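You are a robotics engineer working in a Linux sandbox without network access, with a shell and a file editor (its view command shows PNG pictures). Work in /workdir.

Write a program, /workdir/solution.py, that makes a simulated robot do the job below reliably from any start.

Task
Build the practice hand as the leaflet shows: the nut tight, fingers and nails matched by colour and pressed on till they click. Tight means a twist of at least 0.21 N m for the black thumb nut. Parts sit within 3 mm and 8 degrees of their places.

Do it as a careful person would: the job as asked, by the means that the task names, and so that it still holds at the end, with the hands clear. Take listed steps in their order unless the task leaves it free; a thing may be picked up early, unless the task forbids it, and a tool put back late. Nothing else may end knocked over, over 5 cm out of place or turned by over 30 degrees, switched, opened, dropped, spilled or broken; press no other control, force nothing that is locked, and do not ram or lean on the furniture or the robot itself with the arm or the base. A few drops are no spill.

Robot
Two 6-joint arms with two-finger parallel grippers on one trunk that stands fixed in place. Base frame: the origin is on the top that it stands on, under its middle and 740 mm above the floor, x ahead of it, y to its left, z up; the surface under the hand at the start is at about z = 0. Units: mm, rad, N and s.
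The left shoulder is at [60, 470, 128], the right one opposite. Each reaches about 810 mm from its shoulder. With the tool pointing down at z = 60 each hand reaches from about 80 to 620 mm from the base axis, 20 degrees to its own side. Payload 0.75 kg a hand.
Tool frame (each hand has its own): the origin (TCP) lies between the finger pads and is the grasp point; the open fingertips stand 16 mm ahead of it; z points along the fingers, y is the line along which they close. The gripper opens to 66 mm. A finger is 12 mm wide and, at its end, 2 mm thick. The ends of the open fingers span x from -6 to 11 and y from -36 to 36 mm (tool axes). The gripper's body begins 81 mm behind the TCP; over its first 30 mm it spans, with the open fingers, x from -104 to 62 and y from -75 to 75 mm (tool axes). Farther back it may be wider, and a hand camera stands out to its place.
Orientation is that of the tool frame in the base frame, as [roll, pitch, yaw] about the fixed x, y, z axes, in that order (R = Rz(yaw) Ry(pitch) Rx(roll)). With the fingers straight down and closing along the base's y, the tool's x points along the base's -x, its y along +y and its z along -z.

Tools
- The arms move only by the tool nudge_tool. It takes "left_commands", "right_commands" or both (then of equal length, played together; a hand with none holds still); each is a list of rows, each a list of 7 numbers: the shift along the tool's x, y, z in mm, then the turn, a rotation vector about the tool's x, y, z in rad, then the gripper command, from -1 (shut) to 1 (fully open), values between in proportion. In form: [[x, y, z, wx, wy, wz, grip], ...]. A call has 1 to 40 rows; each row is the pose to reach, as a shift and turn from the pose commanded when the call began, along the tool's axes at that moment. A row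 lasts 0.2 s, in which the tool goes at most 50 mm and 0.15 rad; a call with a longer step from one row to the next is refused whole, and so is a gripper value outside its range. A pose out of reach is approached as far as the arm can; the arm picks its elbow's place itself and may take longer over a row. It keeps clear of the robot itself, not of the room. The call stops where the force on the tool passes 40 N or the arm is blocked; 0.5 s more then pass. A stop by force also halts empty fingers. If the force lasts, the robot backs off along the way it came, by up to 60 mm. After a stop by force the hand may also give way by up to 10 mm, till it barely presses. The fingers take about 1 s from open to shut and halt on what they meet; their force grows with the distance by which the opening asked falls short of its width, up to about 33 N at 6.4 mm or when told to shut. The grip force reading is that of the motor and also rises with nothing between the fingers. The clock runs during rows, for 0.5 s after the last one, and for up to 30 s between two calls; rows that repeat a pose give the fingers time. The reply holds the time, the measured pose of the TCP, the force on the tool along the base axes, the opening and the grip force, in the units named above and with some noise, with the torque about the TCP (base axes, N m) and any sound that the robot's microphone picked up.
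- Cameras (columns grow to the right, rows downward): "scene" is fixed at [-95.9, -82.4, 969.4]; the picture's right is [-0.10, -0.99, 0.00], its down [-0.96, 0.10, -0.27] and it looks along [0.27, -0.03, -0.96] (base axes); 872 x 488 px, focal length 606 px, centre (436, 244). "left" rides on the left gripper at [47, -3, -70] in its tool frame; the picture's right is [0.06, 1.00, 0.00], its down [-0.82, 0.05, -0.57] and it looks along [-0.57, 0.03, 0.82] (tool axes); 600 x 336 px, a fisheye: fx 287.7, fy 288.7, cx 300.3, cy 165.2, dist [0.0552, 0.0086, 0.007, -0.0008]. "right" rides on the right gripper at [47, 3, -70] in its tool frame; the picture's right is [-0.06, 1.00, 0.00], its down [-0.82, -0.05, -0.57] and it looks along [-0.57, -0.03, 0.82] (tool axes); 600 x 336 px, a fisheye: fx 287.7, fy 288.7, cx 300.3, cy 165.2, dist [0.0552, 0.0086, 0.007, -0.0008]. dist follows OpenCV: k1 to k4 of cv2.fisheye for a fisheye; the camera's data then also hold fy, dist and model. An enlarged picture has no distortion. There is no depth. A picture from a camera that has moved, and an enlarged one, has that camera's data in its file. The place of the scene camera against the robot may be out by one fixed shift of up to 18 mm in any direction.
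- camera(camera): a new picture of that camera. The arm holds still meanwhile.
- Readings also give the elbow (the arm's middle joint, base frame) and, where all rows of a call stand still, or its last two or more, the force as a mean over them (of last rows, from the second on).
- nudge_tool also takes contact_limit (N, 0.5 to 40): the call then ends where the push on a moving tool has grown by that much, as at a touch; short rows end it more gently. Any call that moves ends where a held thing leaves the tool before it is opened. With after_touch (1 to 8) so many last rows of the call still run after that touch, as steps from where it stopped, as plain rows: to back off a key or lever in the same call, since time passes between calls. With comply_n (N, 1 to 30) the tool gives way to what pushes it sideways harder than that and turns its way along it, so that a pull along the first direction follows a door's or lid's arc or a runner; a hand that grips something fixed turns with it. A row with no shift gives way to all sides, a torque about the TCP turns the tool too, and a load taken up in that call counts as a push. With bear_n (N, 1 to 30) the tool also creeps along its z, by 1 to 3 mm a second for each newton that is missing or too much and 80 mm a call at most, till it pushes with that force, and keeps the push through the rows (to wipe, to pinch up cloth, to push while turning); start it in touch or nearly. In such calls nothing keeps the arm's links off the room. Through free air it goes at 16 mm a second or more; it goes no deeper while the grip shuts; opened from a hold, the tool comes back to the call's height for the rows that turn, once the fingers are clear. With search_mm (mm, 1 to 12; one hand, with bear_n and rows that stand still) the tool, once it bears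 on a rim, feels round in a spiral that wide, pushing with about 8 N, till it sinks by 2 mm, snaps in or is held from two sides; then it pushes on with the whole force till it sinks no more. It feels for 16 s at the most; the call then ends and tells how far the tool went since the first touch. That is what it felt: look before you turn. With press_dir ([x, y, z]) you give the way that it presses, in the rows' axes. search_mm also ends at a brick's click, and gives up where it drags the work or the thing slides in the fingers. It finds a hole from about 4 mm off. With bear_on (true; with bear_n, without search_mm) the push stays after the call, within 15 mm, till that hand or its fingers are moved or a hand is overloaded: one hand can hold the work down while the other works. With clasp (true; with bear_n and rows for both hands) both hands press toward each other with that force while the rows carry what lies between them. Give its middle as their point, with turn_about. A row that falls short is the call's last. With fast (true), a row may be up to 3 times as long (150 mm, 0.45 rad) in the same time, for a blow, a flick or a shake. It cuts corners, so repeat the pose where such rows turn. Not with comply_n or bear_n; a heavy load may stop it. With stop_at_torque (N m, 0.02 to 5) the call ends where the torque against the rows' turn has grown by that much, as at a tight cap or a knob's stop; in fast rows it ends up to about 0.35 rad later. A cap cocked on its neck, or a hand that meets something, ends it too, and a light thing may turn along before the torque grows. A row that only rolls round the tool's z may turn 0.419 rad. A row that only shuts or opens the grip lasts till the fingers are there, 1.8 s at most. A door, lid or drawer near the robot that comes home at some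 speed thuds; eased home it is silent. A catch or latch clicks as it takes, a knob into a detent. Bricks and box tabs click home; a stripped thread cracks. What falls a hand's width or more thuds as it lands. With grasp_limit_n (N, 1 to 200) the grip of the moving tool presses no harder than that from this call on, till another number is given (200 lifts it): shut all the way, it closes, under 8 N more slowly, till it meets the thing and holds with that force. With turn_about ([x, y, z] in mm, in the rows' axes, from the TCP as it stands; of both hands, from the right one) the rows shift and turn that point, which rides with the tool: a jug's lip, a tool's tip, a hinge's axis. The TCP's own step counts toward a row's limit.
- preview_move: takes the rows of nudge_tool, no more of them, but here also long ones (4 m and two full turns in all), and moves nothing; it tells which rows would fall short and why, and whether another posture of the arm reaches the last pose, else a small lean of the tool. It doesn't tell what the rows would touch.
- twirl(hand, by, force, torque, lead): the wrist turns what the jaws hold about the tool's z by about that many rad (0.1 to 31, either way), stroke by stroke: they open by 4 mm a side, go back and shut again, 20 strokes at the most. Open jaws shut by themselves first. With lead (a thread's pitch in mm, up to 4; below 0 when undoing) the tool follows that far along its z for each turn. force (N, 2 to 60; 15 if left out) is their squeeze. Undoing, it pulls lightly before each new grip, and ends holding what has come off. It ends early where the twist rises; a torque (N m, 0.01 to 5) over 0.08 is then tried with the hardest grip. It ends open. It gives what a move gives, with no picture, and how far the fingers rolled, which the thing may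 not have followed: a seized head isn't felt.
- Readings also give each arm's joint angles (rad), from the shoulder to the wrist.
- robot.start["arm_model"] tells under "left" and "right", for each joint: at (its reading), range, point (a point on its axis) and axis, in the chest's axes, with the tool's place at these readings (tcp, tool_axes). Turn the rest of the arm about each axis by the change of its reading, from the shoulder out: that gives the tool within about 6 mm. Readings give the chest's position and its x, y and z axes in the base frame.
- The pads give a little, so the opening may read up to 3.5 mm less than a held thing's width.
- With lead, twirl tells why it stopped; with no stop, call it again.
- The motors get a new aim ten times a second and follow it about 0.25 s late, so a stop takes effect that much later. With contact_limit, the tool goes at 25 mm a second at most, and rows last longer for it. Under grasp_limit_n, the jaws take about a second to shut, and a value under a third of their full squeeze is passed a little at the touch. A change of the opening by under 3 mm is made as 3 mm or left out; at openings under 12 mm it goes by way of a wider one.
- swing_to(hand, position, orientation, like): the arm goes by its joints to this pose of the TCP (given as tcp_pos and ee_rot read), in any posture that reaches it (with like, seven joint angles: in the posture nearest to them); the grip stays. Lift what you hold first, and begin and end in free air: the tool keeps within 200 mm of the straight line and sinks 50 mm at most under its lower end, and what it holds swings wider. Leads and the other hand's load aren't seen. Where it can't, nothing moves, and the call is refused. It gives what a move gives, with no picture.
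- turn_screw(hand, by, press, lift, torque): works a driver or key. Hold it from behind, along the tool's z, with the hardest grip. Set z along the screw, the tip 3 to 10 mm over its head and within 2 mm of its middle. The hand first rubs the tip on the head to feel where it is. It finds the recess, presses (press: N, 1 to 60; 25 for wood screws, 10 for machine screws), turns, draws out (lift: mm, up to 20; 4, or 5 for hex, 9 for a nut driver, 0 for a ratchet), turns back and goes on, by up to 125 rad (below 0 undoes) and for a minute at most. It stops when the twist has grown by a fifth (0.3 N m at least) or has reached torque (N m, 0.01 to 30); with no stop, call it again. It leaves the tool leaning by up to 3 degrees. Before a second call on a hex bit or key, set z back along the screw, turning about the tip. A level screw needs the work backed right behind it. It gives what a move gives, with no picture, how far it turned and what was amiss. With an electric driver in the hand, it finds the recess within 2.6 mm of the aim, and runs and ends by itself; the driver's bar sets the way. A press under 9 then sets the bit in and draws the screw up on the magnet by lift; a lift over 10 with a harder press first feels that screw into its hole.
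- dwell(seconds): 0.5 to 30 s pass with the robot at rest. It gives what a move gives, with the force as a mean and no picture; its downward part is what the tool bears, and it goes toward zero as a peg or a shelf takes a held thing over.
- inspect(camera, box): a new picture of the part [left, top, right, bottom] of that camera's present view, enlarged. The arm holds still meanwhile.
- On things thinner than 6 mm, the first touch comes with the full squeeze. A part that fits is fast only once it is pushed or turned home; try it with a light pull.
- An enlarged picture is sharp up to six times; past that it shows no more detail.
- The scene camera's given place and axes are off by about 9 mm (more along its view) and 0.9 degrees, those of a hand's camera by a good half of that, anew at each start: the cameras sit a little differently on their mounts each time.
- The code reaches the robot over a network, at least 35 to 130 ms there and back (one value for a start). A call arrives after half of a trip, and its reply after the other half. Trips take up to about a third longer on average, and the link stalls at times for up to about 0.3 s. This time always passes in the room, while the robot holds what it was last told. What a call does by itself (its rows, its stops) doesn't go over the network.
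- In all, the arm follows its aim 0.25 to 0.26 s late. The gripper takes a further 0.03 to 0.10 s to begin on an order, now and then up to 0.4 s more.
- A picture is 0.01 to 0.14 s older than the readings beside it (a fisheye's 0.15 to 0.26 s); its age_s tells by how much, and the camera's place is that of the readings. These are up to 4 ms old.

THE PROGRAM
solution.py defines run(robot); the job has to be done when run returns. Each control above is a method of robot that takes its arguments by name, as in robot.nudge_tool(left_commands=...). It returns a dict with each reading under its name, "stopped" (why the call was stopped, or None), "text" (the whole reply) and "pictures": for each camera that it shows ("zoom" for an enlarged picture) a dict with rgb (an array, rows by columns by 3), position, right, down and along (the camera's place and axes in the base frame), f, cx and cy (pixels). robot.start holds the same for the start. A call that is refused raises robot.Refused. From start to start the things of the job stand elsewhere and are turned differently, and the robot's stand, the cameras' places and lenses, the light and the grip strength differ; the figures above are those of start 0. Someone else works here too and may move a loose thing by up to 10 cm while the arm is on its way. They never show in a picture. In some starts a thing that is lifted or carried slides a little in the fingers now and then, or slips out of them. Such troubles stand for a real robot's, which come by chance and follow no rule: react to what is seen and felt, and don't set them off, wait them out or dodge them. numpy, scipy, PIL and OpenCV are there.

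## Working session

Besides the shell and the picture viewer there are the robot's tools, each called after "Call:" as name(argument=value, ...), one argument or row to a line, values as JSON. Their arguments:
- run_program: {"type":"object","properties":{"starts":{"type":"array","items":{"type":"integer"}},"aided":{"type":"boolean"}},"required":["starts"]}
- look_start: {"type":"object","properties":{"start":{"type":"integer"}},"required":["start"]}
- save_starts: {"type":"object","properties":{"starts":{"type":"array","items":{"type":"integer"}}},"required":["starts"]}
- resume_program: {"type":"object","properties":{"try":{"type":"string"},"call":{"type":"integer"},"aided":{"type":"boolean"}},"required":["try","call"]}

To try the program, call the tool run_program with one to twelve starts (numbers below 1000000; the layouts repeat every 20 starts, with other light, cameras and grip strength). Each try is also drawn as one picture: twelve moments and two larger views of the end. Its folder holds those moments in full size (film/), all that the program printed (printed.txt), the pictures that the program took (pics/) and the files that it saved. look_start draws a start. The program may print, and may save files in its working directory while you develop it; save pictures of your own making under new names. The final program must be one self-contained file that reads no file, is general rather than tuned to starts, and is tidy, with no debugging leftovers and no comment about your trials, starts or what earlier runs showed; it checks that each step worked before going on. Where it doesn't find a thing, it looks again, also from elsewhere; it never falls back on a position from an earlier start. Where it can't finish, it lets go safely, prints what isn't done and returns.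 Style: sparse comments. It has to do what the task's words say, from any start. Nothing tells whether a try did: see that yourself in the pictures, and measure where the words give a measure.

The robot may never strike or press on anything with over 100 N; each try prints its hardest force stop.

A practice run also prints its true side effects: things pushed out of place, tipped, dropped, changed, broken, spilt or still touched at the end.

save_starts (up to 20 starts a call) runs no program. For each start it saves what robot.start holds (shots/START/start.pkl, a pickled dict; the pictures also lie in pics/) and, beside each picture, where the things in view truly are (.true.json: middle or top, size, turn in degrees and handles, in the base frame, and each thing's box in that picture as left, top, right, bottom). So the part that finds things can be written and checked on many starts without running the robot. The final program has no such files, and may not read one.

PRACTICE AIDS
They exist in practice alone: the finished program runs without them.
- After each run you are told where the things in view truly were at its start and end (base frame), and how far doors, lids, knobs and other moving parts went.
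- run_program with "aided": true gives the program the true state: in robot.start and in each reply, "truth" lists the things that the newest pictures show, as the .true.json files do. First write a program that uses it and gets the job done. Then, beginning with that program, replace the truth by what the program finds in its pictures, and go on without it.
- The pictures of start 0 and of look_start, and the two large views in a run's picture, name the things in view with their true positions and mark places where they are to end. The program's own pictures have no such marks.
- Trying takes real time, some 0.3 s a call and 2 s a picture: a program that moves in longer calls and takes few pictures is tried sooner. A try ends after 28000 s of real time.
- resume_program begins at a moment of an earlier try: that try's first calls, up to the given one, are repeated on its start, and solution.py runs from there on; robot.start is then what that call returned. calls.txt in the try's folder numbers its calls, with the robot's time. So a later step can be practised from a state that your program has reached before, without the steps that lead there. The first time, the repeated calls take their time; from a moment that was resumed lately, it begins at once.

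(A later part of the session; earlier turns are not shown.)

```bash
cd /workdir/src; wc -l geo.py vision.py parts.py arm.py find.py job.py dbg.py; cat mk.sh final.sh; cat geo.py vision.py
```

```text
  116 geo.py
  314 vision.py
  171 parts.py
  273 arm.py
  160 find.py
  704 job.py
  119 dbg.py
 1857 total
#!/bin/bash
cd /workdir/src; cat geo.py vision.py parts.py arm.py find.py job.py dbg.py "$1" > ../solution.py; python3 -m py_compile ../solution.py
#!/bin/bash
cd /workdir/src; cat geo.py vision.py parts.py arm.py find.py job.py > ../solution.py; python3 -m py_compile ../solution.py
import re
import time

import cv2
import numpy as np
from scipy.optimize import least_squares
from scipy.spatial import ConvexHull
from scipy.spatial.transform import Rotation as Rot

# ---------------------------------------------------------------- geometry

DEG = np.pi / 180


def rotv(v):
    return Rot.from_rotvec(v).as_matrix()


def logr(R):
    return Rot.from_matrix(R).as_rotvec()


def rx(a):
    return rotv([a, 0, 0])


def ry(a):
    return rotv([0, a, 0])


def rz(a):
    return rotv([0, 0, a])


def pose(R=np.eye(3), p=(0, 0, 0)):
    T = np.eye(4)
    T[:3, :3], T[:3, 3] = R, p
    return T


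def shift(x=0., y=0., z=0.):
    return pose(p=(x, y, z))


def flat(x, y, z, yaw=0.):
    return pose(rz(yaw), (x, y, z))


def spun(degrees):
    return pose(rz(degrees * DEG))


def inv(T):
    return pose(T[:3, :3].T, -T[:3, :3].T @ T[:3, 3])


def apply(T, P):
    return np.asarray(P, float) @ T[:3, :3].T + T[:3, 3]


def twist(v):
    return pose(rotv(v[3:]), v[:3])


def untwist(T):
    return np.r_[T[:3, 3], logr(T[:3, :3])]


def yaw_of(T):
    return np.arctan2(T[1, 0] - T[0, 1], T[0, 0] + T[1, 1])


def tilt_of(T):
    return np.arccos(np.clip(T[2, 2], -1, 1))


def wrap(a):
    return (a + np.pi) % (2 * np.pi) - np.pi


def norm(v):
    return float(np.linalg.norm(v))


def unit(v):
    v = np.asarray(v, float)
    return v / np.maximum(np.linalg.norm(v, axis=-1, keepdims=True), 1e-12)


def ring(x, y, z, r, n=24, phase=0.):
    a = phase + np.arange(n) * 2 * np.pi / n
    return np.c_[x + r * np.cos(a), y + r * np.sin(a), np.full(n, z)]


def rect(x, y, z, length, width, r=0., n=4):
    out = []
    for k, (sx, sy) in enumerate(((1, 1), (-1, 1), (-1, -1), (1, -1))):
        for a in (k + np.linspace(0, 1, n + 1 if r else 1)) * np.pi / 2:
            out.append([x + sx * (length / 2 - r) + r * np.cos(a), y + sy * (width / 2 - r) + r * np.sin(a), z])
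    return np.array(out)


def prism(outline, z):
    return np.vstack([outline, np.c_[outline[:, :2], np.full(len(outline), z)]])


def section(x, width, z0, z1, power, y=0.):
    a = (np.arange(20) + .5) * np.pi / 10
    c, s = (np.sign(v) * np.abs(v) ** power for v in (np.cos(a), np.sin(a)))
    return np.c_[np.full(20, x), y + width / 2 * c, (z0 + z1) / 2 + (z1 - z0) / 2 * s]


def turned(R, about):
    return pose(R, np.asarray(about, float) - R @ about)


# ---------------------------------------------------------------- pictures

class Picture:
    def __init__(self, p):
        self.f, self.centre = p["f"], np.array([p["cx"], p["cy"]]) - .5
        self.log = np.log(cv2.GaussianBlur(p["rgb"].astype(np.float32), (0, 0), .8) + 12)
        self.size = np.array(p["rgb"].shape[1::-1])

    def project(self, X):
        return X[..., :2] / np.maximum(X[..., 2:], 1e-3) * self.f + self.centre

    def shows(self, p, border=4):
        return (p > border).all(-1) & (p < self.size - border).all(-1)

    def read(self, p):
        p = p.astype(np.float32)
        return cv2.remap(self.log, p[..., 0], p[..., 1], cv2.INTER_LINEAR, borderMode=cv2.BORDER_REPLICATE)


class View:
    """Pictures from one camera pose, with the (features, pose) pairs that may stand in their way."""

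    def __init__(self, pictures, cam, others=()):
        self.pictures, self.cam, self.others = sorted(pictures, key=lambda p: -p.f), cam, list(others)

    def behind(self, others):
        return View(self.pictures, self.cam, self.others + list(others))

    def colours(self, P):
        X = apply(inv(self.cam), P).reshape(-1, 3)
        out = np.full(X.shape, np.nan, np.float32)
        todo = np.flatnonzero(X[:, 2] > 5)
        for pic in self.pictures:
            p = pic.project(X[todo])
            ok = pic.shows(p, 1)
            p = np.rint(p[ok]).astype(int)
            out[todo[ok]] = pic.log[p[:, 1], p[:, 0]]
            todo = todo[~ok]
        return out.reshape(np.shape(P))


def camera_pose(p):
    return pose(Rot.from_matrix(np.array([p["right"], p["down"], p["along"]]).T).as_matrix(), p["position"])


def fisheye_pixel(c, u, v):
    r = max(np.hypot(u, v), 1e-9)
    t = np.arctan(r)
    d = t * np.polyval([*c["dist"][::-1], 1], t * t) / r
    return c["cx"] + c["f"] * u * d, c["cy"] + c["fy"] * v * d


def fisheye_ray(c, x, y):
    a, b = (x - c["cx"]) / c["f"], (y - c["cy"]) / c["fy"]
    t = d = max(np.hypot(a, b), 1e-9)
    for _ in range(8):
        t = d / np.polyval([*c["dist"][::-1], 1], t * t)
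    return a * np.tan(t) / d, b * np.tan(t) / d


def fisheye_box(c, X):
    """A strip of the fisheye picture whose enlargement, a square, holds the camera-frame points."""
    uv = np.clip(X[:, :2] / np.maximum(X[:, 2:], 5), -1.5, 1.5)
    lo, hi = uv.min(0), uv.max(0)
    u, v = (lo + hi) / 2
    v = np.clip(v, -.58, .58)
    s = min(max(hi[0] - u, hi[1] - v, v - lo[1], .14), 1.6)
    u = np.clip(u, s - 1.65, 1.65 - s)
    x0, x1, y = fisheye_pixel(c, u - s, v)[0], fisheye_pixel(c, u + s, v)[0], fisheye_pixel(c, u, v)[1]
    gain = .7 * c["f"] / (1 + u * u + v * v + s * s)
    for _ in range(14):
        y, x0 = np.clip(y, 5, 331), np.clip(x0, 0, 585)
        x1 = np.clip(x1, x0 + 12, 600)
        box = [x0, y - 5, x1, y + 5]
        P = np.array([fisheye_ray(c, a, b) for a in box[::2] for b in box[1::2]])
        x0 += gain * (u - s - P[:, 0].min())
        x1 += gain * (u + s - P[:, 0].max())
        y += gain * (v - (P[:, 1].min() + P[:, 1].max()) / 2)
    return [int(round(k)) for k in box]


# ---------------------------------------------------------------- edge fitting

EDGE_FLOOR = .04


class Feature:
    """A flat loop, or the outline of a convex solid. Outward across its edge, tone . log(rgb) rises;
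    blend is the weight of a change of any kind. Without a tone it only hides things.
    bore is the radius of a hole that goes from the loop right through the part."""

    def __init__(self, name, verts, tone=None, solid=True, step=1.5, sigma=.08, keep=None, blend=0., bore=0.):
        self.name, self.verts, self.tone, self.solid = name, np.asarray(verts, float), tone, solid
        self.step, self.sigma, self.keep, self.blend, self.bore = step, sigma, keep, blend, bore
        self.planes = np.unique(ConvexHull(self.verts).equations.round(5), axis=0) if solid else None

    def moved(self, T):
        keep = self.keep and (lambda P: self.keep(apply(inv(T), P)))
        return Feature(self.name, apply(T, self.verts), self.tone, self.solid, self.step, self.sigma, keep, self.blend)

    def outline(self, T):
        """Vertices in clockwise order in the picture, for the part at T in the camera's frame."""
        X = apply(T, self.verts)
        d = unit(X.mean(0))
        if (X @ d).min() < 1:
            return None
        if not self.solid:
            facing = unit(np.cross(X - X[0], np.roll(X, -1, 0) - X[0]).sum(0)) @ d < -.15
            return self.verts[::-1] if facing else None
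        a = unit(np.cross([0, 1, .01], d))
        return self.verts[ConvexHull(np.c_[X @ a, X @ np.cross(d, a)] / (X @ d)[:, None]).vertices]

    def samples(self, T):
        V = None if self.tone is None else self.outline(T)
        if V is None:
            return np.zeros((0, 3)), np.zeros((0, 3))
        P, along = walk(V, self.step)
        ok = self.keep(P) if self.keep else slice(None)
        return P[ok], along[ok]


def walk(V, step):
    sides = np.roll(V, -1, 0) - V
    ends = np.r_[0, np.cumsum(np.linalg.norm(sides, axis=1))]
    n = max(int(ends[-1] / step), 6)
    s = (np.arange(n) + .5) * ends[-1] / n
    k = np.searchsorted(ends, s) - 1
    return V[k] + unit(sides[k]) * (s - ends[k])[:, None], unit(sides[k])


def hidden(X, things, margin=.4, skip=None):
    """Which camera-frame points lie behind a solid of the (features, pose) pairs, or in line with a jaw."""
    out = np.zeros(len(X), bool)
    near = 1 - (4 * margin + .5) / np.linalg.norm(X, axis=1)
    for feats, T in things:
        back = inv(T)
        eye, P = back[:3, 3], apply(back, X)
        blocked = np.ones(len(X), bool)
        for f in (f for f in feats if f.bore):
            middle = f.verts.mean(0)
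            passes = [eye + (P - eye) * np.minimum((z - eye[2]) / (P[:, 2:] - eye[2] - 1e-9), 1) for z in (0, middle[2])]
            blocked &= np.linalg.norm((passes - middle)[..., :2], axis=2).max(0) > f.bore - margin
        for f in feats:
            if f.solid and f is not skip:
                a = f.planes[:, :3] @ eye + f.planes[:, 3] - margin
                b = (P - eye) @ f.planes[:, :3].T
                t = -a / np.where(np.abs(b) < 1e-9, 1e-9, b)
                enter = np.where(b < 0, t, 0).max(1)
                out |= blocked & (enter < np.where(b >= 0, t, np.inf).min(1)) & (enter < near + (f.name == "jaw"))
    return out


def sample_edges(view, feats, T, margin):
    """Rows of: point, direction, tone, blend, sigma and feature number, for the edges in sight."""
    back = inv(view.cam)
    rows = [np.zeros((0, 12))]
    for k, f in enumerate(feats):
        P, along = f.samples(back @ T)
        if len(P):
            ok = ~hidden(apply(back @ T, P), [(feats, back @ T)], .1, f)
            rows.append(np.c_[P, along, np.tile([*f.tone, f.blend, f.sigma, k], (len(P), 1))][ok])
    S = np.vstack(rows)
    X = apply(back @ T, S[:, :3])
    return S[(X[:, 2] > 10) & ~hidden(X, [(f, back @ U) for f, U in view.others], margin)]


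def response(slope, S):
    return np.einsum("nsc,nc->ns", slope, S[:, 6:9]) + S[:, 9:10] * np.sqrt(np.square(slope).mean(2))


def find_edges(view, S, T, reach):
    """Searches across each sampled edge, reach mm either way; gives the plane through the eye and what it finds."""
    T = inv(view.cam) @ T
    X, X2 = apply(T, S[:, :3]), apply(T, S[:, :3] + .1 * S[:, 3:6])
    n = len(X)
    plane, strength, grain, seen = np.zeros((n, 3)), np.zeros(n), np.ones(n), np.zeros(n, bool)
    for pic in view.pictures:
        k = np.flatnonzero(pic.shows(pic.project(X)) & ~seen)
        if len(k) == 0:
            continue
        seen[k] = True
        p = pic.project(X[k])
        t = unit(pic.project(X2[k]) - p)
        out = np.c_[t[:, 1], -t[:, 0]]
        m = unit(np.cross(X[k], X2[k]))
        px_mm = pic.f / X[k, 2] / np.hypot(m[:, 0], m[:, 1])
        span = np.maximum(reach * px_mm, 2.5)
        half = int(np.clip(span.max(), 5, 24))
        step = np.maximum(span / half, .5)
        line = p[:, None] + (np.arange(-half - 2, half + 3) * step[:, None])[..., None] * out[:, None]
        profile = sum(pic.read(line + a * t[:, None]) for a in (-1.5, 0, 1.5)) / 3
        slope = (profile[:, 2:] - profile[:, :-2]) / np.minimum(step, 1.5)[:, None, None]
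        g = response(slope, S[k])
        peak = np.where((g[:, 1:-1] >= g[:, :-2]) & (g[:, 1:-1] >= g[:, 2:]), g[:, 1:-1], 0)
        places, r = np.arange(-half, half + 1), np.arange(len(k))
        best = np.argmax(peak * np.exp(-.7 * (places / half) ** 2), 1)
        # the logarithm finds an edge in any light, but shifts it toward the dark side
        g = response(slope * np.exp(profile[:, 1:-1] - profile[r, best + 2, None]), S[k])
        top = np.argmax(np.where(np.abs(places + half - best[:, None]) * step[:, None] <= 2, g[:, 1:-1], -9), 1)
        a, b, c = g[r, top], g[r, top + 1], g[r, top + 2]
        d = (top - half + np.clip((c - a) / np.maximum(2 * (2 * b - a - c), 1e-6), -.5, .5)) * step
        q = (p + d[:, None] * out - pic.centre) / pic.f
        plane[k] = unit(np.c_[out, -(q * out).sum(1)])
        strength[k], grain[k] = peak[r, best], np.maximum(step / 2, 1) / px_mm
    return plane @ view.cam[:3, :3].T, strength, grain, seen


class Fit:
    def __init__(self, T, names, good):
        self.T, self.names, self.good = T, names, good

    def count(self, *names):
        return int(self.good[np.isin(self.names, names)].sum() if names else self.good.sum())

    def share(self, *names):
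        return self.count(*names) / max(np.isin(self.names, names).sum() if names else len(self.names), 6)


def fit(view, feats, T, prior, reach=3., centre=None, pivot=(0, 0, 0)):
    """Refines a part's pose T. prior: sigmas (mm, degrees) of the pivot about the pose centre, in the part's axes."""
    A = np.eye(6)
    A[:3, 3:] = np.cross(np.eye(3), pivot).T
    W0 = A.T @ np.diag(1 / np.square(np.r_[prior[:3], np.multiply(prior[3:], DEG)])) @ A
    centre = T if centre is None else centre
    reaches = [reach, reach]
    while reaches[-1] > .5:
        reaches.append(max(reaches[-1] * .55, .5))
    for reach in reaches + [.5]:
        S = sample_edges(view, feats, T, .3 + reach / 3)
        *edges, seen = find_edges(view, S, T, reach)
        S, m, strength, grain = (a[seen] for a in (S, *edges))
        P, level = S[:, :3], m @ view.cam[:3, 3]
        sigma, trust = np.hypot(S[:, 10], .35 * grain), np.clip(strength / EDGE_FLOOR - 1, 0, 1)
        for cut in (2 * reach, reach, reach * .6, reach * .4):
            e = (apply(T, P) * m).sum(1) - level
            w = trust * np.clip(1 - (e / np.maximum(cut, 3 * sigma)) ** 2, 0, 1) ** 2 / (sigma ** 2 + (reach / 10) ** 2)
            local = m @ T[:3, :3]
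            J = np.c_[local, np.cross(P, local)]
            H = J.T @ (J * w[:, None]) / 4 + W0
            T = T @ twist(-np.linalg.solve(H, J.T @ (w * e) / 4 + W0 @ untwist(inv(centre) @ T)))
    names = np.array([f.name for f in feats])[S[:, 11].astype(int)]
    return Fit(T, names, (trust > .3) & (np.abs(e) < 2.5 * sigma))


# ---------------------------------------------------------------- coarse search

RANDOM = np.random.default_rng(0)


def probes(loop, gap, tone, n, weight=1., blend=0.):
    """Rows of: point inside, point outside, tone, blend and weight, round an anticlockwise flat loop."""
    P, along = walk(loop, np.linalg.norm(np.roll(loop, -1, 0) - loop, axis=1).sum() / (n + .5))
    out = np.cross(along, [0, 0, 1]) * gap
    return np.c_[P - out, P + out, np.tile([*tone, blend, weight / len(P)], (len(P), 1))]


def contrast(view, rows, poses):
    """How well the probes match at each pose, from -1 to 1."""
    out = []
    for k in range(0, len(poses), 2000):
        T = poses[k:k + 2000]
        a, b = (view.colours(P @ T[:, :3, :3].transpose(0, 2, 1) + T[:, None, :3, 3]) for P in (rows[:, :3], rows[:, 3:6]))
        c = np.nan_to_num(response((b - a).transpose(1, 0, 2), rows))
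        out.append(rows[:, 10] @ np.tanh(c / .25) / rows[:, 10].sum())
    return np.concatenate(out)


def scatter(sigma, n, about=(0, 0, 0)):
    v = RANDOM.normal(size=(n, 6)) * np.r_[sigma[:3], np.multiply(sigma[3:], DEG)]
    v[0] = 0
    D = np.tile(np.eye(4), (n, 1, 1))
    D[:, :3, :3] = Rot.from_rotvec(v[:, 3:]).as_matrix()
    D[:, :3, 3] = v[:, :3] + about - D[:, :3, :3] @ np.asarray(about, float)
    return D


def best_poses(view, rows, poses, count, apart):
    """Numbers of the best matching poses that differ from each other."""
    score = contrast(view, rows, poses)
    order = np.argsort(-score)[:600]
    marks = rows[::max(len(rows) // 6, 1), :3] @ poses[order, :3, :3].transpose(0, 2, 1) + poses[order, None, :3, 3]
    out = []
    while len(order) and len(out) < count:
        out.append(order[0])
        far = np.linalg.norm(marks - marks[0], axis=2).max(1) > apart
        order, marks = order[far], marks[far]
    return out


def polish(view, rows, T, sigma, about):
    for scale in (1, .6, .35):
        poses = T @ scatter(np.multiply(sigma, scale), 250, about)
        poses = poses[np.argsort(-contrast(view, rows, poses))[:8]]
        T = poses[0] @ twist(np.mean([untwist(inv(poses[0]) @ U) for U in poses], 0))
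    return T


def round_spots(view, area, z, radius, tone):
    """Middles of round patches at height z, the clearest first; area is x0, x1, y0, y1."""
    xs, ys = np.meshgrid(np.arange(*area[:2]), np.arange(*area[2:]))
    level = np.einsum("yxc,c->yx", view.colours(np.stack([xs, ys, np.full(xs.shape, z)], -1)), tone)
    pad, gap = int(radius * 1.5 + 3), max(1.5, .3 * radius)
    level = np.pad(level, pad, constant_values=np.nan)
    score = np.zeros(xs.shape, np.float32)
    for d in ring(0, 0, 0, 1, 12):
        (i, j), (k, m) = (pad + np.rint(d[1::-1] * r).astype(int) for r in (radius - gap, radius + gap))
        c = level[k:k + xs.shape[0], m:m + xs.shape[1]] - level[i:i + xs.shape[0], j:j + xs.shape[1]]
        score += np.tanh(np.nan_to_num(c) / .3)
    score = cv2.GaussianBlur(score, (0, 0), .8)
    peaks = np.argwhere((score >= cv2.dilate(score, np.ones((7, 7), np.uint8))) & (score > 1.5))
    i, j = peaks[np.argsort(-score[tuple(peaks.T)])].T
    return np.c_[xs[i, j], ys[i, j], np.full(len(i), z)]
```

```bash
cd /workdir/src; cat parts.py arm.py
```

```text
# ---------------------------------------------------------------- the parts (mm, each in its own frame)

DARK, LIGHT, SKIN, ROSY, NONE = (1 / 3,) * 3, (-1 / 3,) * 3, (-.6, 0, .6), (-1, 2, -1), (0, 0, 0)
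TONES = {"blue": (.6, 0, -.6), "green": (.5, -.7, .2), "yellow": (0, -.7, .7), "orange": (-.6, 0, .6),
         "pink": (-.5, 1, -.5)}
HUES = dict(zip(TONES, (208, 105, 60, 22, 330)))
PEGS = {c: flat(x, y, 0, a * DEG) for c, (x, y, a) in zip(TONES, (
    (-47.1, 48, 122), (-106.5, 35.35, 156), (-113.25, 12.1, 172), (-113.25, -12.1, 188), (-106.5, -35.35, 204)))}
SLOT_AT = dict(zip(TONES, (38, 54, 63, 57, 40)))
FINGER_WIDTH = dict(zip(TONES, (18.3, 16.7, 16.7, 16.3, 15.1)))
POSTS = ((-86, 20, 37.7), (-86, -20, 37.7), (-66.7, 79.4, 41.7), (-154.9, 56.9, 41.7), (-174.5, 20.8, 41.7),
         (-168.6, -19.85, 41.7), (-142.1, -51.2, 41.7))
PIN, BOARD_TOP, PLATE_TOP, WASHER_RAIL, NAIL_STAND = -37, 8, 18, 16, 22
STUD_TOP, NUT_SEAT, THREAD, PITCH = 80, 62, 7.5, 1.25
AXIS = np.array([0, 0, 8.3])
ROLLS = [turned(rx(a * DEG), AXIS) for a in (0, 90, 180, 270)]


class Part:
    """features: what is fitted; probes, marks: what is searched for; keys: features that must match;
    period: the turn after which it looks the same; width, opening, leeway: of the jaws, to hold, take and let go of it;
    home: its place in its parent's frame; rise: how far over that it first meets stud, peg or slot."""

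    def __init__(self, name, features, probes, marks, keys, period=360, width=0, parent=None, home=None, rise=0, colour=None):
        self.name, self.features, self.probes, self.marks = name, features, np.vstack(probes), marks
        self.keys, self.period, self.width = keys, period * DEG, width
        self.opening, self.leeway = min(width + 14, 66), width + (7.5 if colour else 12)
        self.parent, self.home, self.rise, self.colour = parent, home, rise, colour
        V = np.vstack([f.verts for f in features])
        self.hull = V[ConvexHull(V).vertices]
        self.middle = (V.min(0) + V.max(0)) / 2
        self.size = np.linalg.norm(V - self.middle, axis=1).max()

    def match(self, result):
        return np.prod([result.share(*key.split()) for key in self.keys]) ** (1 / len(self.keys))


def hole(x, z, r, tone=DARK, blend=0.):
    return Feature("hole", ring(x, 0, z, r), tone, False, 1, blend=blend, bore=r)


def make_plate():
    edge = rect(-84.5, 0, 17.6, 235, 190, 19.8)
    F = [Feature("edge", prism(edge, BOARD_TOP), DARK, step=4, sigma=.15)]
    for x, y, z in POSTS:
        F += [Feature("post", prism(ring(x, y, z - .5, 4.5, 20), 16), DARK, step=2, sigma=.15,
                      keep=lambda P, z=z: (P[:, 2] > 19) & (P[:, 2] < z - 2)),
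              Feature("top", ring(x, y, z, 3.5, 20), LIGHT, False, 2, .2)]
    for x, top, dark, r in ((0, STUD_TOP, 52, 3), (PIN, 61, 48, 2.4)):
        F += [Feature("post", prism(ring(x, 0, top - 1, 4, 20), 16), DARK, step=2, sigma=.15,
                      keep=lambda P, z=dark: (P[:, 2] > 19) & (P[:, 2] < z)),
              Feature("stud" if x == 0 else "pin", ring(x, 0, top, r), LIGHT, False, .6)]
    return Part("plate", F, [probes(rect(-84.5, 0, 14, 235, 190, 20), gap, DARK, 36) for gap in (5, 14)], [],
                ["edge", "post top"])


def make_block():
    pink = TONES["pink"]
    F = [Feature("edge", prism(rect(0, 0, 19.9, 73.8, 45.8), .1), pink, step=2)]
    F += [hole(x, 20, 4.6) for x in (-18.5, 18.5)]
    P = [probes(rect(0, 0, 13, 74, 46), 6, pink, 24, 2)] + [probes(ring(x, 0, 20, 4.6), 2.5, DARK, 6) for x in (-18.5, 18.5)]
    return Part("pink block", F, P, [((18.5, 0, 20), 4.6, DARK), ((0, 0, 16), 29, pink)], ["edge", "hole"],
                180, 46, PLATE, shift(PIN / 2, 0, PLATE_TOP), 62)


def make_palm():
    back = [section(x, w, 0, h, .12, y) for x, y, w, h in
            ((-10, 0, 55, 22), (-55, -2.3, 73.4, 17.5), (-90, -.3, 80.4, 16.9), (-98, 0, 67, 16.8), (-103.3, 0, 23.6, 16.5))]
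    wrist = [section(20.7, 35, 3.3, 18.7, .12), section(15.7, 48.3, 0, 22, .12), section(-12, 50.4, 0, 22, .12)]
    F = [hole(0, 22, 4.55), hole(PIN, 22, 4.55),
         Feature("edge", np.vstack(wrist), SKIN, step=2, sigma=.4, keep=lambda P: P[:, 0] > -3),
         Feature("edge", np.vstack(back), SKIN, step=3, sigma=.4,
                 keep=lambda P: (P[:, 0] < -57) | ((P[:, 1] < 0) & (P[:, 0] < -14))),
         Feature("ball", prism(np.array([[-50, 30, 0], [-31, 44, 0], [-8, 25, 0], [-30, 10, 0]]), 18))]
    P = [probes(ring(x, 0, 22, 4.5), 2.5, DARK, 6, 1.5) for x in (0, PIN)]
    for c, T in PEGS.items():
        peg = np.vstack([rect(0, 0, 10.7, 6.4, 3.5, .2, 2), prism(rect(0, 0, 10.2, 7.4, 4.5, .6, 2), 3.7)])
        F += [Feature("peg", peg, TONES[c], step=.8, keep=lambda P: P[:, 2] > 4.7).moved(T),
              Feature("tab", prism(rect(-.2, 0, 3.7, 24, 12.6, .8, 2), 0), SKIN, sigma=.2, keep=lambda P: P[:, 0] > 0).moved(T)]
        P.append(probes(apply(T, rect(0, 0, 8, 8, 6)), 2.5, TONES[c], 6))
    return Part("palm", F, P, [((x, 0, 22), 4.5, DARK) for x in (0, PIN)], ["hole", "peg"],
                360, 50, PLATE, shift(z=38), 42)


def make_washer():
    F = [Feature("edge", prism(ring(0, 0, 2, 11, 36), 0), NONE, step=1.2, blend=1),
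         hole(0, 2, 4.3, NONE, 1)]
    P = [probes(ring(0, 0, 2, r), 2, NONE, n, blend=1) for r, n in ((11, 12), (4.3, 8))]
    return Part("washer", F, P, [((0, 0, 2), r, tone) for r in (11, 4.3) for tone in (LIGHT, DARK)], ["edge", "hole"],
                0, 22, PLATE, shift(z=60), 20)


def make_leaning():
    """The washer on its rim, where little shows but that grey band against the palm."""
    rim, steel = ring(0, 0, 1, 11)[6:19], TONES["blue"]
    F = [Feature("edge", WASHER.features[0].verts, np.multiply(steel, .5), step=1.2, blend=.8)]
    P = [np.c_[rim, rim + [0, 0, z], np.tile([*steel, .3, 1 / len(rim)], (len(rim), 1))] for z in (-2.5, 2.5)]
    return Part(WASHER.name, F, P + [WASHER.probes[:12]], [], ["edge"], 0, WASHER.width)


def make_nut():
    F = [Feature("edge", prism(ring(0, 0, 15, 15, 12), 5), np.multiply(DARK, .5), blend=.6),
         Feature("face", ring(0, 0, 15, 15, 12), NONE, False, 2, blend=1),
         hole(0, 15, 4.3, np.multiply(DARK, .5), .8), Feature("hub", prism(ring(0, 0, 5, 8, 12), 0))]
    P = [probes(ring(0, 0, 10.5, 15.3), 5, DARK, 16, 2), probes(ring(0, 0, 15, 4.3), 2, DARK, 8)]
    return Part("thumb nut", F, P, [((0, 0, 10.5), 15.3, DARK)], ["edge", "hole"],
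                30, 29, PLATE, shift(z=NUT_SEAT + THREAD), STUD_TOP - NUT_SEAT - THREAD)


def make_finger(c):
    s, w = SLOT_AT[c], FINGER_WIDTH[c]
    body = [section(x, k * w, z0, z1, .66) for x, k, z0, z1 in
            ((-8.6, .75, 2.1, 14.8), (-6.1, 1, 0, 16.6), (s / 2, 1.02, 0, 16.3), (s - 10, .95, 0, 14.3))]
    tip = [section(s + x, k * w, z0, z1, .66) for x, k, z0, z1 in
           ((-12, .95, 0, 12), (4, .94, 0, 12), (8.5, .83, .7, 11.3), (11.7, .43, 3.5, 9.2))]
    F = [Feature("dot", ring(0, 0, 16.8, 3.95), np.multiply(TONES[c], .7), False, 1, blend=.4),
         Feature("slot", rect(s, 0, 12, 8.58, 4.55), DARK, False, 1, blend=.3),
         Feature("edge", np.vstack(body), SKIN, sigma=.3, keep=lambda P: P[:, 0] < s - 12),
         Feature("edge", np.vstack(tip), SKIN, sigma=.3, keep=lambda P: P[:, 0] > s - 6)]
    P = [probes(ring(0, 0, 16.8, 4), 2, TONES[c], 8), probes(rect(s, 0, 12, 8.4, 4.4), 2, np.multiply(DARK, .5), 8, blend=.7),
         probes(rect(s / 2 + 1.5, 0, 9, s + 21, w + 1, 6), 3.5, SKIN, 16)]
    return Part(c + " finger", F, P, [((0, 0, 16.8), 4, TONES[c]), ((s, 0, 12), 3.2, DARK)], ["dot slot", "edge"],
                360, w, PALM, shift(z=4) @ PEGS[c], 6.7, c)


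def make_rolled(finger):
    """A finger on its side or back, where little shows but its outline and the orange hue of its skin."""
    s, tone = SLOT_AT[finger.colour], np.add(SKIN, ROSY) * .6
    F = [Feature("edge", f.verts, tone, sigma=.3, keep=f.keep, blend=.5) if f.solid else f for f in finger.features]
    F.append(Feature("slot", rect(0, 0, 0, 8.4, 5)[::-1], DARK, False, 1))
    P = [probes(rect(s / 2 + 1.5, 0, AXIS[2], s + 21, 16, 6), 3, tone, 28, blend=.2)]
    ends = [(AXIS + [x, 0, 0], 9, np.dot((1, .6, .5), (ROSY, SKIN, LIGHT))) for x in (0, s + 3)]
    return Part(finger.name, F, P, ends, ["edge dot slot"], 360, 16.5, colour="orange")


def make_nail(finger):
    c, V, a = finger.colour, [], np.linspace(0, np.pi, 15)
    for x in (0, .15, .5, 1, 1.7, 2.5, 3.7, 5, 6.5, 8, 10, 12, 14, 17, 29.4):
        wide, high = ((1 - (1 - min(x / r, 1)) ** e + 1e-4) ** (1 / e) for r, e in ((17, 2.36), (20, 3.3)))
        y = (8 - .015 * max(x - 13, 0)) * wide * np.sign(np.cos(a)) * np.abs(np.cos(a)) ** .75
        z = 5.6 * high * np.abs(np.sin(a)) ** 1.6
        V.append(np.c_[x - 8.8 + .23 * z * (x > 29), y, z])
    V = np.vstack(V)
    rim = V[ConvexHull(V[:, :2]).vertices] * [1, 1, 0] + [0, 0, 2]
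    return Part(c + " nail", [Feature("edge", V, np.multiply(TONES[c], .6), step=1, blend=.5)],
                [probes(rim, gap, TONES[c], 20) for gap in (1.5, 3)], [((6, 0, 3), 12, TONES[c])], ["edge"],
                360, 15.8, finger, shift(SLOT_AT[c], 0, 12), 6, c)


def jaws(width, tone=DARK):
    """The gripper as its own camera sees it, in the tool's frame."""
    tip = [[x, y, 17] for x in (-2.54, 7.63) for y in (0, 1.65)]
    end = [[x, y, -13] for x in (-12.87, 13.51) for y in (2.9, 15.14)]
    wedge = tip + [np.multiply(b, 2) - a for a, b in zip(tip, end)]
    root = [[x, y, z] for x in (-28, 26) for y in (7, 44) for z in (-30, -80)]
    F = [Feature("rail", prism(rect(-42, 0, -76, 124, 200), -110))]
    for side in (-1, 1):
        a, b, c = ((np.array(V, float) + [0, width / 2 - .1, 0]) * [1, side, 1] for V in (tip + end, wedge, root))
        F += [Feature("jaw%d" % side, a, tone, step=.7, keep=lambda P: P[:, 2] > -8)] if tone else \
            [Feature("jaw", b), Feature("jaw", c)]
    return F


PLATE = make_plate()
BLOCK, PALM, WASHER, NUT = make_block(), make_palm(), make_washer(), make_nut()
FINGERS = [make_finger(c) for c in TONES]
NAILS = [make_nail(f) for f in FINGERS]
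ROLLED = {WASHER: make_leaning(), **{f: make_rolled(f) for f in FINGERS}}
ORDER = [BLOCK, PALM, WASHER, NUT] + FINGERS + NAILS


# ---------------------------------------------------------------- the arms

DOWN = pose(np.diag([-1., 1, -1]))
TIP, PAD_END, PAD_HALF = np.array([2.8, 0, 16]), 2.4, 5.5
UPPER, FORE, HAND, CROOK = np.hypot(60, 300), 300, 200, np.arctan2(60, 300)
LOW = np.array([-3.0, -1.75, .45, -1.5, .15, -3.0])
HIGH = np.array([3.0, 1.19, 3.05, 1.5, 2.17, 3.0])
PLAY, STIFFNESS = np.array([5, 30, 15, 6, 12, 8]) / 1000, np.repeat([290e3, 36e3], 3)
SAG = np.array([[-8, -42, -20, -12, -12, -10], [12, -4, 8, 14, 14, 14]]) / 1000


class Trouble(Exception):
    pass


class Slip(Trouble):
    pass


def forward(q):
    """The tool's pose from the shoulder."""
    return (pose(rz(q[0]) @ ry(q[1])) @ pose(ry(q[2]), (60, 0, 300)) @ shift(z=FORE)
            @ pose(rz(q[3]) @ ry(q[4]) @ rz(q[5])) @ shift(z=HAND))


def inverse(T):
    x, y, z = T[:3, 3] - HAND * T[:3, 2]
    bend = np.arccos(np.clip((x * x + y * y + z * z - UPPER ** 2 - FORE ** 2) / (2 * UPPER * FORE), -1, 1))
    waist, elbow = np.arctan2(y, x), bend + CROOK
    shoulder = np.arctan2(np.hypot(x, y), z) - np.arctan2(FORE * np.sin(bend), UPPER + FORE * np.cos(bend)) - CROOK
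    M = (rz(waist) @ ry(shoulder + elbow)).T @ T[:3, :3]
    return np.array([waist, shoulder, elbow, np.arctan2(M[1, 2], M[0, 2]), np.arccos(np.clip(M[2, 2], -1, 1)),
                     np.arctan2(M[2, 1], -M[2, 0])])


def down(x, y, z, yaw=0., lean=0.):
    """Tool pose with the fingertips at x, y, z; at yaw 0 the camera is on the -x side, and lean lowers it."""
    return flat(x, y, z, yaw) @ pose(ry(-lean)) @ DOWN @ shift(*-TIP)


def overhang(lean):
    """How far the pads' lowest corner lies below the fingertips."""
    return PAD_END * np.cos(lean) + PAD_HALF * abs(np.sin(lean))


class Arm:
    """q: motor angles as read; aim: as commanded. base, offset and mount turn them into true poses.
    slack: the least and most that aim leads q by. bias: how the tool's readings differ from the pictures' data.
    load is the part in the jaws, held its pose in the tool's frame, and grasp the tool's pose on it as planned.
    clicks: the clicks heard, less the pops."""

    def __init__(self, robot, name):
        self.robot, self.name, self.side = robot, name, 1 if name == "left" else -1
        self.shoulder = shift(60, 470 * self.side, 128)
        self.lens = robot.start["pictures"][name]
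        self.given_mount = pose(ry(-35.08 * DEG) @ rz(np.pi / 2), (47, -2.7 * self.side, -70))
        self.given_mount[:3, :3] = rz(-3.425 * DEG * self.side) @ self.given_mount[:3, :3]
        self.base, self.offset, self.mount = self.shoulder, np.zeros(6), self.given_mount
        self.slack = np.array([[-2.5, -34, -15, -3, -4, -4], [2.5, -4, 0, 3, 8, 4]]) / 1000
        self.clicked, self.clicks, self.load, self.held, self.grasp = False, 0, None, None, None
        self.bias, self.gaps = np.zeros(6), []
        self.take(robot.start)
        self.aim, self.goal, self.lead, self.adrift = self.q, self.q, np.zeros(6), True
        self.grip, self.squeeze = 1., 200

    def take(self, reply):
        self.read = pose(Rot.from_euler("xyz", reply[self.name + "_ee_rot"]).as_matrix(), reply[self.name + "_tcp_pos"])
        self.q = inverse(inv(self.shoulder) @ shift(*self.bias[:3]) @ self.read @ shift(*self.bias[3:]))
        self.width, self.stopped = reply[self.name + "_width"], reply.get("stopped")
        self.force = np.array(reply.get(self.name + "_mean force", reply[self.name + "_force"]))
        self.torque = np.array(reply[self.name + "_torque"])
        return self.listen(reply)

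    def listen(self, reply):
        for sound in re.findall(r"\b(snap|click|pop)", " ".join(re.findall(r"heard:.*", reply["text"]))):
            self.clicks += -1 if sound == "pop" else 1
            self.clicked |= sound != "pop"
        return reply

    def pose_at(self, q):
        return self.base @ forward(q + self.offset)

    @property
    def tool(self):
        return self.pose_at(self.q)

    @property
    def tip(self):
        return apply(self.tool, TIP)

    def solve(self, T):
        """The motor angles for T, or for the nearest pose where T is too far away."""
        T = inv(self.base) @ T
        wrist = apply(T, (0, 0, -HAND))
        reach = norm(apply(forward(LOW + self.offset), (0, 0, -HAND)))
        q = inverse(shift(*wrist * min(reach / norm(wrist) - 1, 0)) @ T) - self.offset
        q[5] = wrap(q[5])
        if min(abs(q[5]), abs(self.q[5])) > 2.93:
            q[5] = self.q[5] + wrap(q[5] - self.q[5])
        return np.clip(q, LOW - .01, HIGH + .01)

    def margin(self, T, roll=0.):
        """How far (rad) the joints stay from their limits at this pose, if the roll may be that far off."""
        q = inverse(inv(self.base) @ T) - self.offset
        q[5] = max(abs(wrap(q[5])) - roll, 0)
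        return min(np.minimum(q - LOW, HIGH - q).min(), q[2] + self.offset[2] - LOW[2])

    def rows(self, path):
        back, turn, rows = inv(forward(self.aim)), np.zeros(3), []
        for q in path:
            step = untwist(back @ forward(q))
            turn = min((step[3:] - k * 2 * np.pi * unit(step[3:]) for k in (0, 1)), key=lambda v: norm(v - turn))
            rows.append(np.r_[step[:3], turn, self.grip].tolist())
        return {self.name + "_commands": rows}

    def fits(self, T):
        """Whether the arm stays clear of the robot's own body at and round T."""
        path = [*np.linspace(self.aim, self.solve(shift(z=90) @ T), 9), *(self.solve(shift(*d) @ T) for d in ring(0, 0, -3, 6, 4))]
        return "body" not in self.robot.preview_move(**self.rows(path))["text"]

    def send(self, path, **options):
        """One call through these motor angles; tells whether it went all the way."""
        reply = self.take(self.robot.nudge_tool(**self.rows(path), **options))
        self.aim, short = np.array(path[-1]), bool(self.stopped) or "out of reach" in reply["text"]
        if short:
            self.aim, self.adrift = self.q + self.slack.mean(0), True
        if self.load and (self.width < self.load.width - 6 or "left the tool" in (self.stopped or "")):
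            part, self.load = self.load, None
            raise Slip(f"the {part.name} slipped out")
        return not short

    def resync(self):
        """After a stop the commanded pose is unknown; a swing to where the tool is, elbow bent, sets it anew."""
        if self.adrift:
            aim = self.solve(self.pose_at(self.q + self.slack.mean(0)))
            T = self.shoulder @ forward(aim)
            like = np.insert(aim * ([-1, 1, 1, -1, 1, -1] if self.side > 0 else 1), 2, 0)
            try:
                self.take(self.robot.swing_to(hand=self.name, position=T[:3, 3].tolist(), like=like.tolist(),
                                              orientation=Rot.from_matrix(T[:3, :3]).as_euler("xyz").tolist()))
                self.aim, self.adrift = aim, False
            except self.robot.Refused:
                pass

    def line(self, start, T, speed):
        """Motor angles, a row each, that take the fingertips straight to T; the roll stays within its range."""
        A, goal = self.pose_at(start), self.solve(T)
        a, b = apply(A, TIP), apply(T, TIP)
        n = int(1.5 * max(norm(b - a) / speed, np.abs(goal - start).max() / .09, norm(logr(A[:3, :3].T @ T[:3, :3])) / .11)) + 1
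        path = []
        for s in np.arange(1, n) / n:
            s = s * s * (3 - 2 * s)
            z = unit(A[:3, 2] * (1 - s) + T[:3, 2] * s)
            x = unit(np.cross([0, 1, .01], z))
            q = self.solve(pose(np.c_[x, np.cross(z, x), z], a * (1 - s) + b * s - TIP[2] * z))
            path.append(np.r_[q[:5], start[5] * (1 - s) + goal[5] * s])
        return path + [goal]

    def play(self, path):
        rows, last = [], self.aim
        for q in path:
            step = untwist(inv(forward(last)) @ forward(q))
            n = int(max(norm(step[:3]) / 40, norm(step[3:]) / .13, np.abs(q - last).max() / .13)) + 1
            rows += [last + (q - last) * k / n for k in range(1, n + 1)]
            last = q
        return all(self.send(rows[k:k + 40]) for k in range(0, len(rows), 40))

    def move(self, *poses, speed=36., free=True):
        """Through the poses; each joint's command runs ahead by its friction, which moves in free air measure."""
        path = [self.q]
        for T in poses:
            path += self.line(path[-1], T, speed)
        path = np.array(path)
        lag, aims = np.clip(self.aim - self.q, *self.slack), []
        for step, q in zip(np.diff(path, axis=0), path[1:]):
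            lag = np.clip(lag + 2 * step, *self.slack)
            aims.append(q + lag)
        if self.play(aims + aims[-1:] * 2) and free and not self.adrift:
            late = path[-1] - path[max(len(path) - 5, 0)]
            self.learn(np.where(np.abs(late) > .02, np.sign(late), 0))
        elif self.stopped:
            raise Trouble(f"the {self.name} hand was held up on its way")

    def learn(self, way):
        surprise = np.clip(self.aim - self.q - np.where(way > 0, self.slack[1], self.slack[0]), -PLAY, PLAY) * np.abs(way)
        self.slack = self.slack + surprise * np.where([way < 0, way > 0], .5, .3)
        width = np.clip(self.slack[1] - self.slack[0], .6 * PLAY, 1.6 * PLAY)
        self.slack = np.where(way > 0, [self.slack[1] - width, self.slack[1]], [self.slack[0], self.slack[0] + width])
        self.slack += np.clip(self.slack.mean(0), *SAG) - self.slack.mean(0)

    def miss(self, T, point=TIP):
        """How far a point of the tool is beside its place at T, and how far above it."""
        e = apply(self.tool, point) - apply(T, point)
        return norm(e[:2]), e[2]

    def settle(self, T, point=TIP, within=1., aside=(0, 0)):
        """The joints move in jerks, so the tool comes down on T, from aside, again and again until it stands well."""
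        if self.adrift:
            self.lift(15)
            self.resync()
        goal = self.goal = self.solve(T)
        up, back = (self.solve(shift(*d, 12) @ T) - goal for d in ((0, 0), aside))
        still = np.abs(up) < [.006, 0, 0, .006, 0, .006]
        way = np.where(np.where(still, back, up) < 0, 1, -1)
        back = -way * (np.maximum(-way * back, 0) + .003)
        for k in range(12):
            near, far = np.where(way > 0, self.slack[::-1], self.slack)
            path = [goal + back + lag for lag in (far, far, (near + far) / 2)]
            self.lead = near
            if not self.play(path + [goal + near + back * s for s in (1, .8, .6, .4, .2, 0, 0)]) or self.force[2] > 24:
                return False
            self.learn(way)
            self.lead = np.where(still, self.q - goal + self.slack.mean(0), near)
            side, height = self.miss(T, point)
            if side < within * (1 + k / 8) and abs(height) < 2.5 and norm(logr(T[:3, :3].T @ self.tool[:3, :3])) < .7 * DEG:
                return True
        return False

    def sink(self, *poses, speed=2.5):
        """Goes on from where it settled, with the same lead in each joint."""
        path = [self.goal]
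        for T in poses:
            change = self.solve(T) - path[-1]
            n = int(max(norm(apply(T, TIP) - apply(self.pose_at(path[-1]), TIP)) / speed, np.abs(change).max() / .03)) + 1
            path += [path[-1] + change * k / n for k in range(1, n + 1)]
        self.goal = path[-1]
        return self.play([q + self.lead for q in path[1:] + path[-1:]])

    def creep(self, depth):
        return self.sink(shift(z=-depth) @ self.pose_at(self.goal), speed=1.5)

    def push(self, force, wobble=0.):
        """Bears straight down on what it touches: each joint's command leads by what that force bends it.
        With wobble, the wrist circles by so many rad meanwhile."""
        lever = np.array([apply(self.pose_at(self.q + d), TIP)[2] - self.tip[2] for d in np.eye(6) * 1e-4]) * 1e4
        T = self.pose_at(self.goal)
        self.goal = self.solve(shift(z=self.tip[2] - apply(T, TIP)[2]) @ T)
        aim = self.goal + self.lead - force * lever / STIFFNESS
        circle = [aim + np.r_[0, 0, 0, d] for d in ring(0, 0, 0, wobble, 8)] if wobble else []
        return self.play([(self.aim + aim) / 2, *circle, aim, aim])

    def lift(self, height, speed=36.):
        self.move(shift(z=height) @ self.tool, speed=speed, free=False)

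    def rest(self):
        """Takes the lead out of the command, so that friction holds every joint where it is."""
        self.play([self.q + self.slack.mean(0)] * 2)

    def roll(self, angle, step, drop=0., **options):
        """Turns the wrist to a joint angle, going drop mm down on the way."""
        goal = self.solve(shift(z=-drop) @ self.pose_at(self.aim)) if drop else self.aim
        path = np.linspace(self.aim, np.r_[goal[:5], angle], int(abs(angle - self.aim[5]) / step) + 2)[1:]
        return all(self.send(path[k:k + 40], **options) for k in range(0, len(path), 40))

    def jaws_to(self, width, squeeze=None):
        self.grip = float(np.clip(width / 33 - 1, -1, 1))
        options = {} if squeeze in (None, self.squeeze) else {"grasp_limit_n": squeeze}
        self.squeeze = squeeze or self.squeeze
        self.send([self.aim] * 3, **options)

    def look(self, *regions, wide=False):
        """An enlarged picture for each set of points; q follows what the picture's own reading says."""
        time.sleep(.35)  # a picture is older than its readings, so the arm has to be at rest
        boxes = [fisheye_box(self.lens, apply(inv(self.tool @ self.mount), P)) for P in regions] + [[0, 0, 600, 336]] * wide
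        shots = [self.listen(self.robot.inspect(camera=self.name, box=box))["pictures"]["zoom"] for box in boxes]
        T = camera_pose(shots[0]) @ inv(self.given_mount)
        self.q = inverse(inv(self.shoulder) @ T)
        self.gaps.append((np.c_[np.eye(3), T[:3, :3]], (T - self.read)[:3, 3]))
        A, gaps = map(np.concatenate, zip(*self.gaps))
        self.bias = least_squares(lambda x: np.r_[A @ x - gaps, .2 * x], self.bias, loss="soft_l1", f_scale=.2).x
        return View([Picture(p) for p in shots], self.tool @ self.mount, [(jaws(self.width, None), self.tool)])
```

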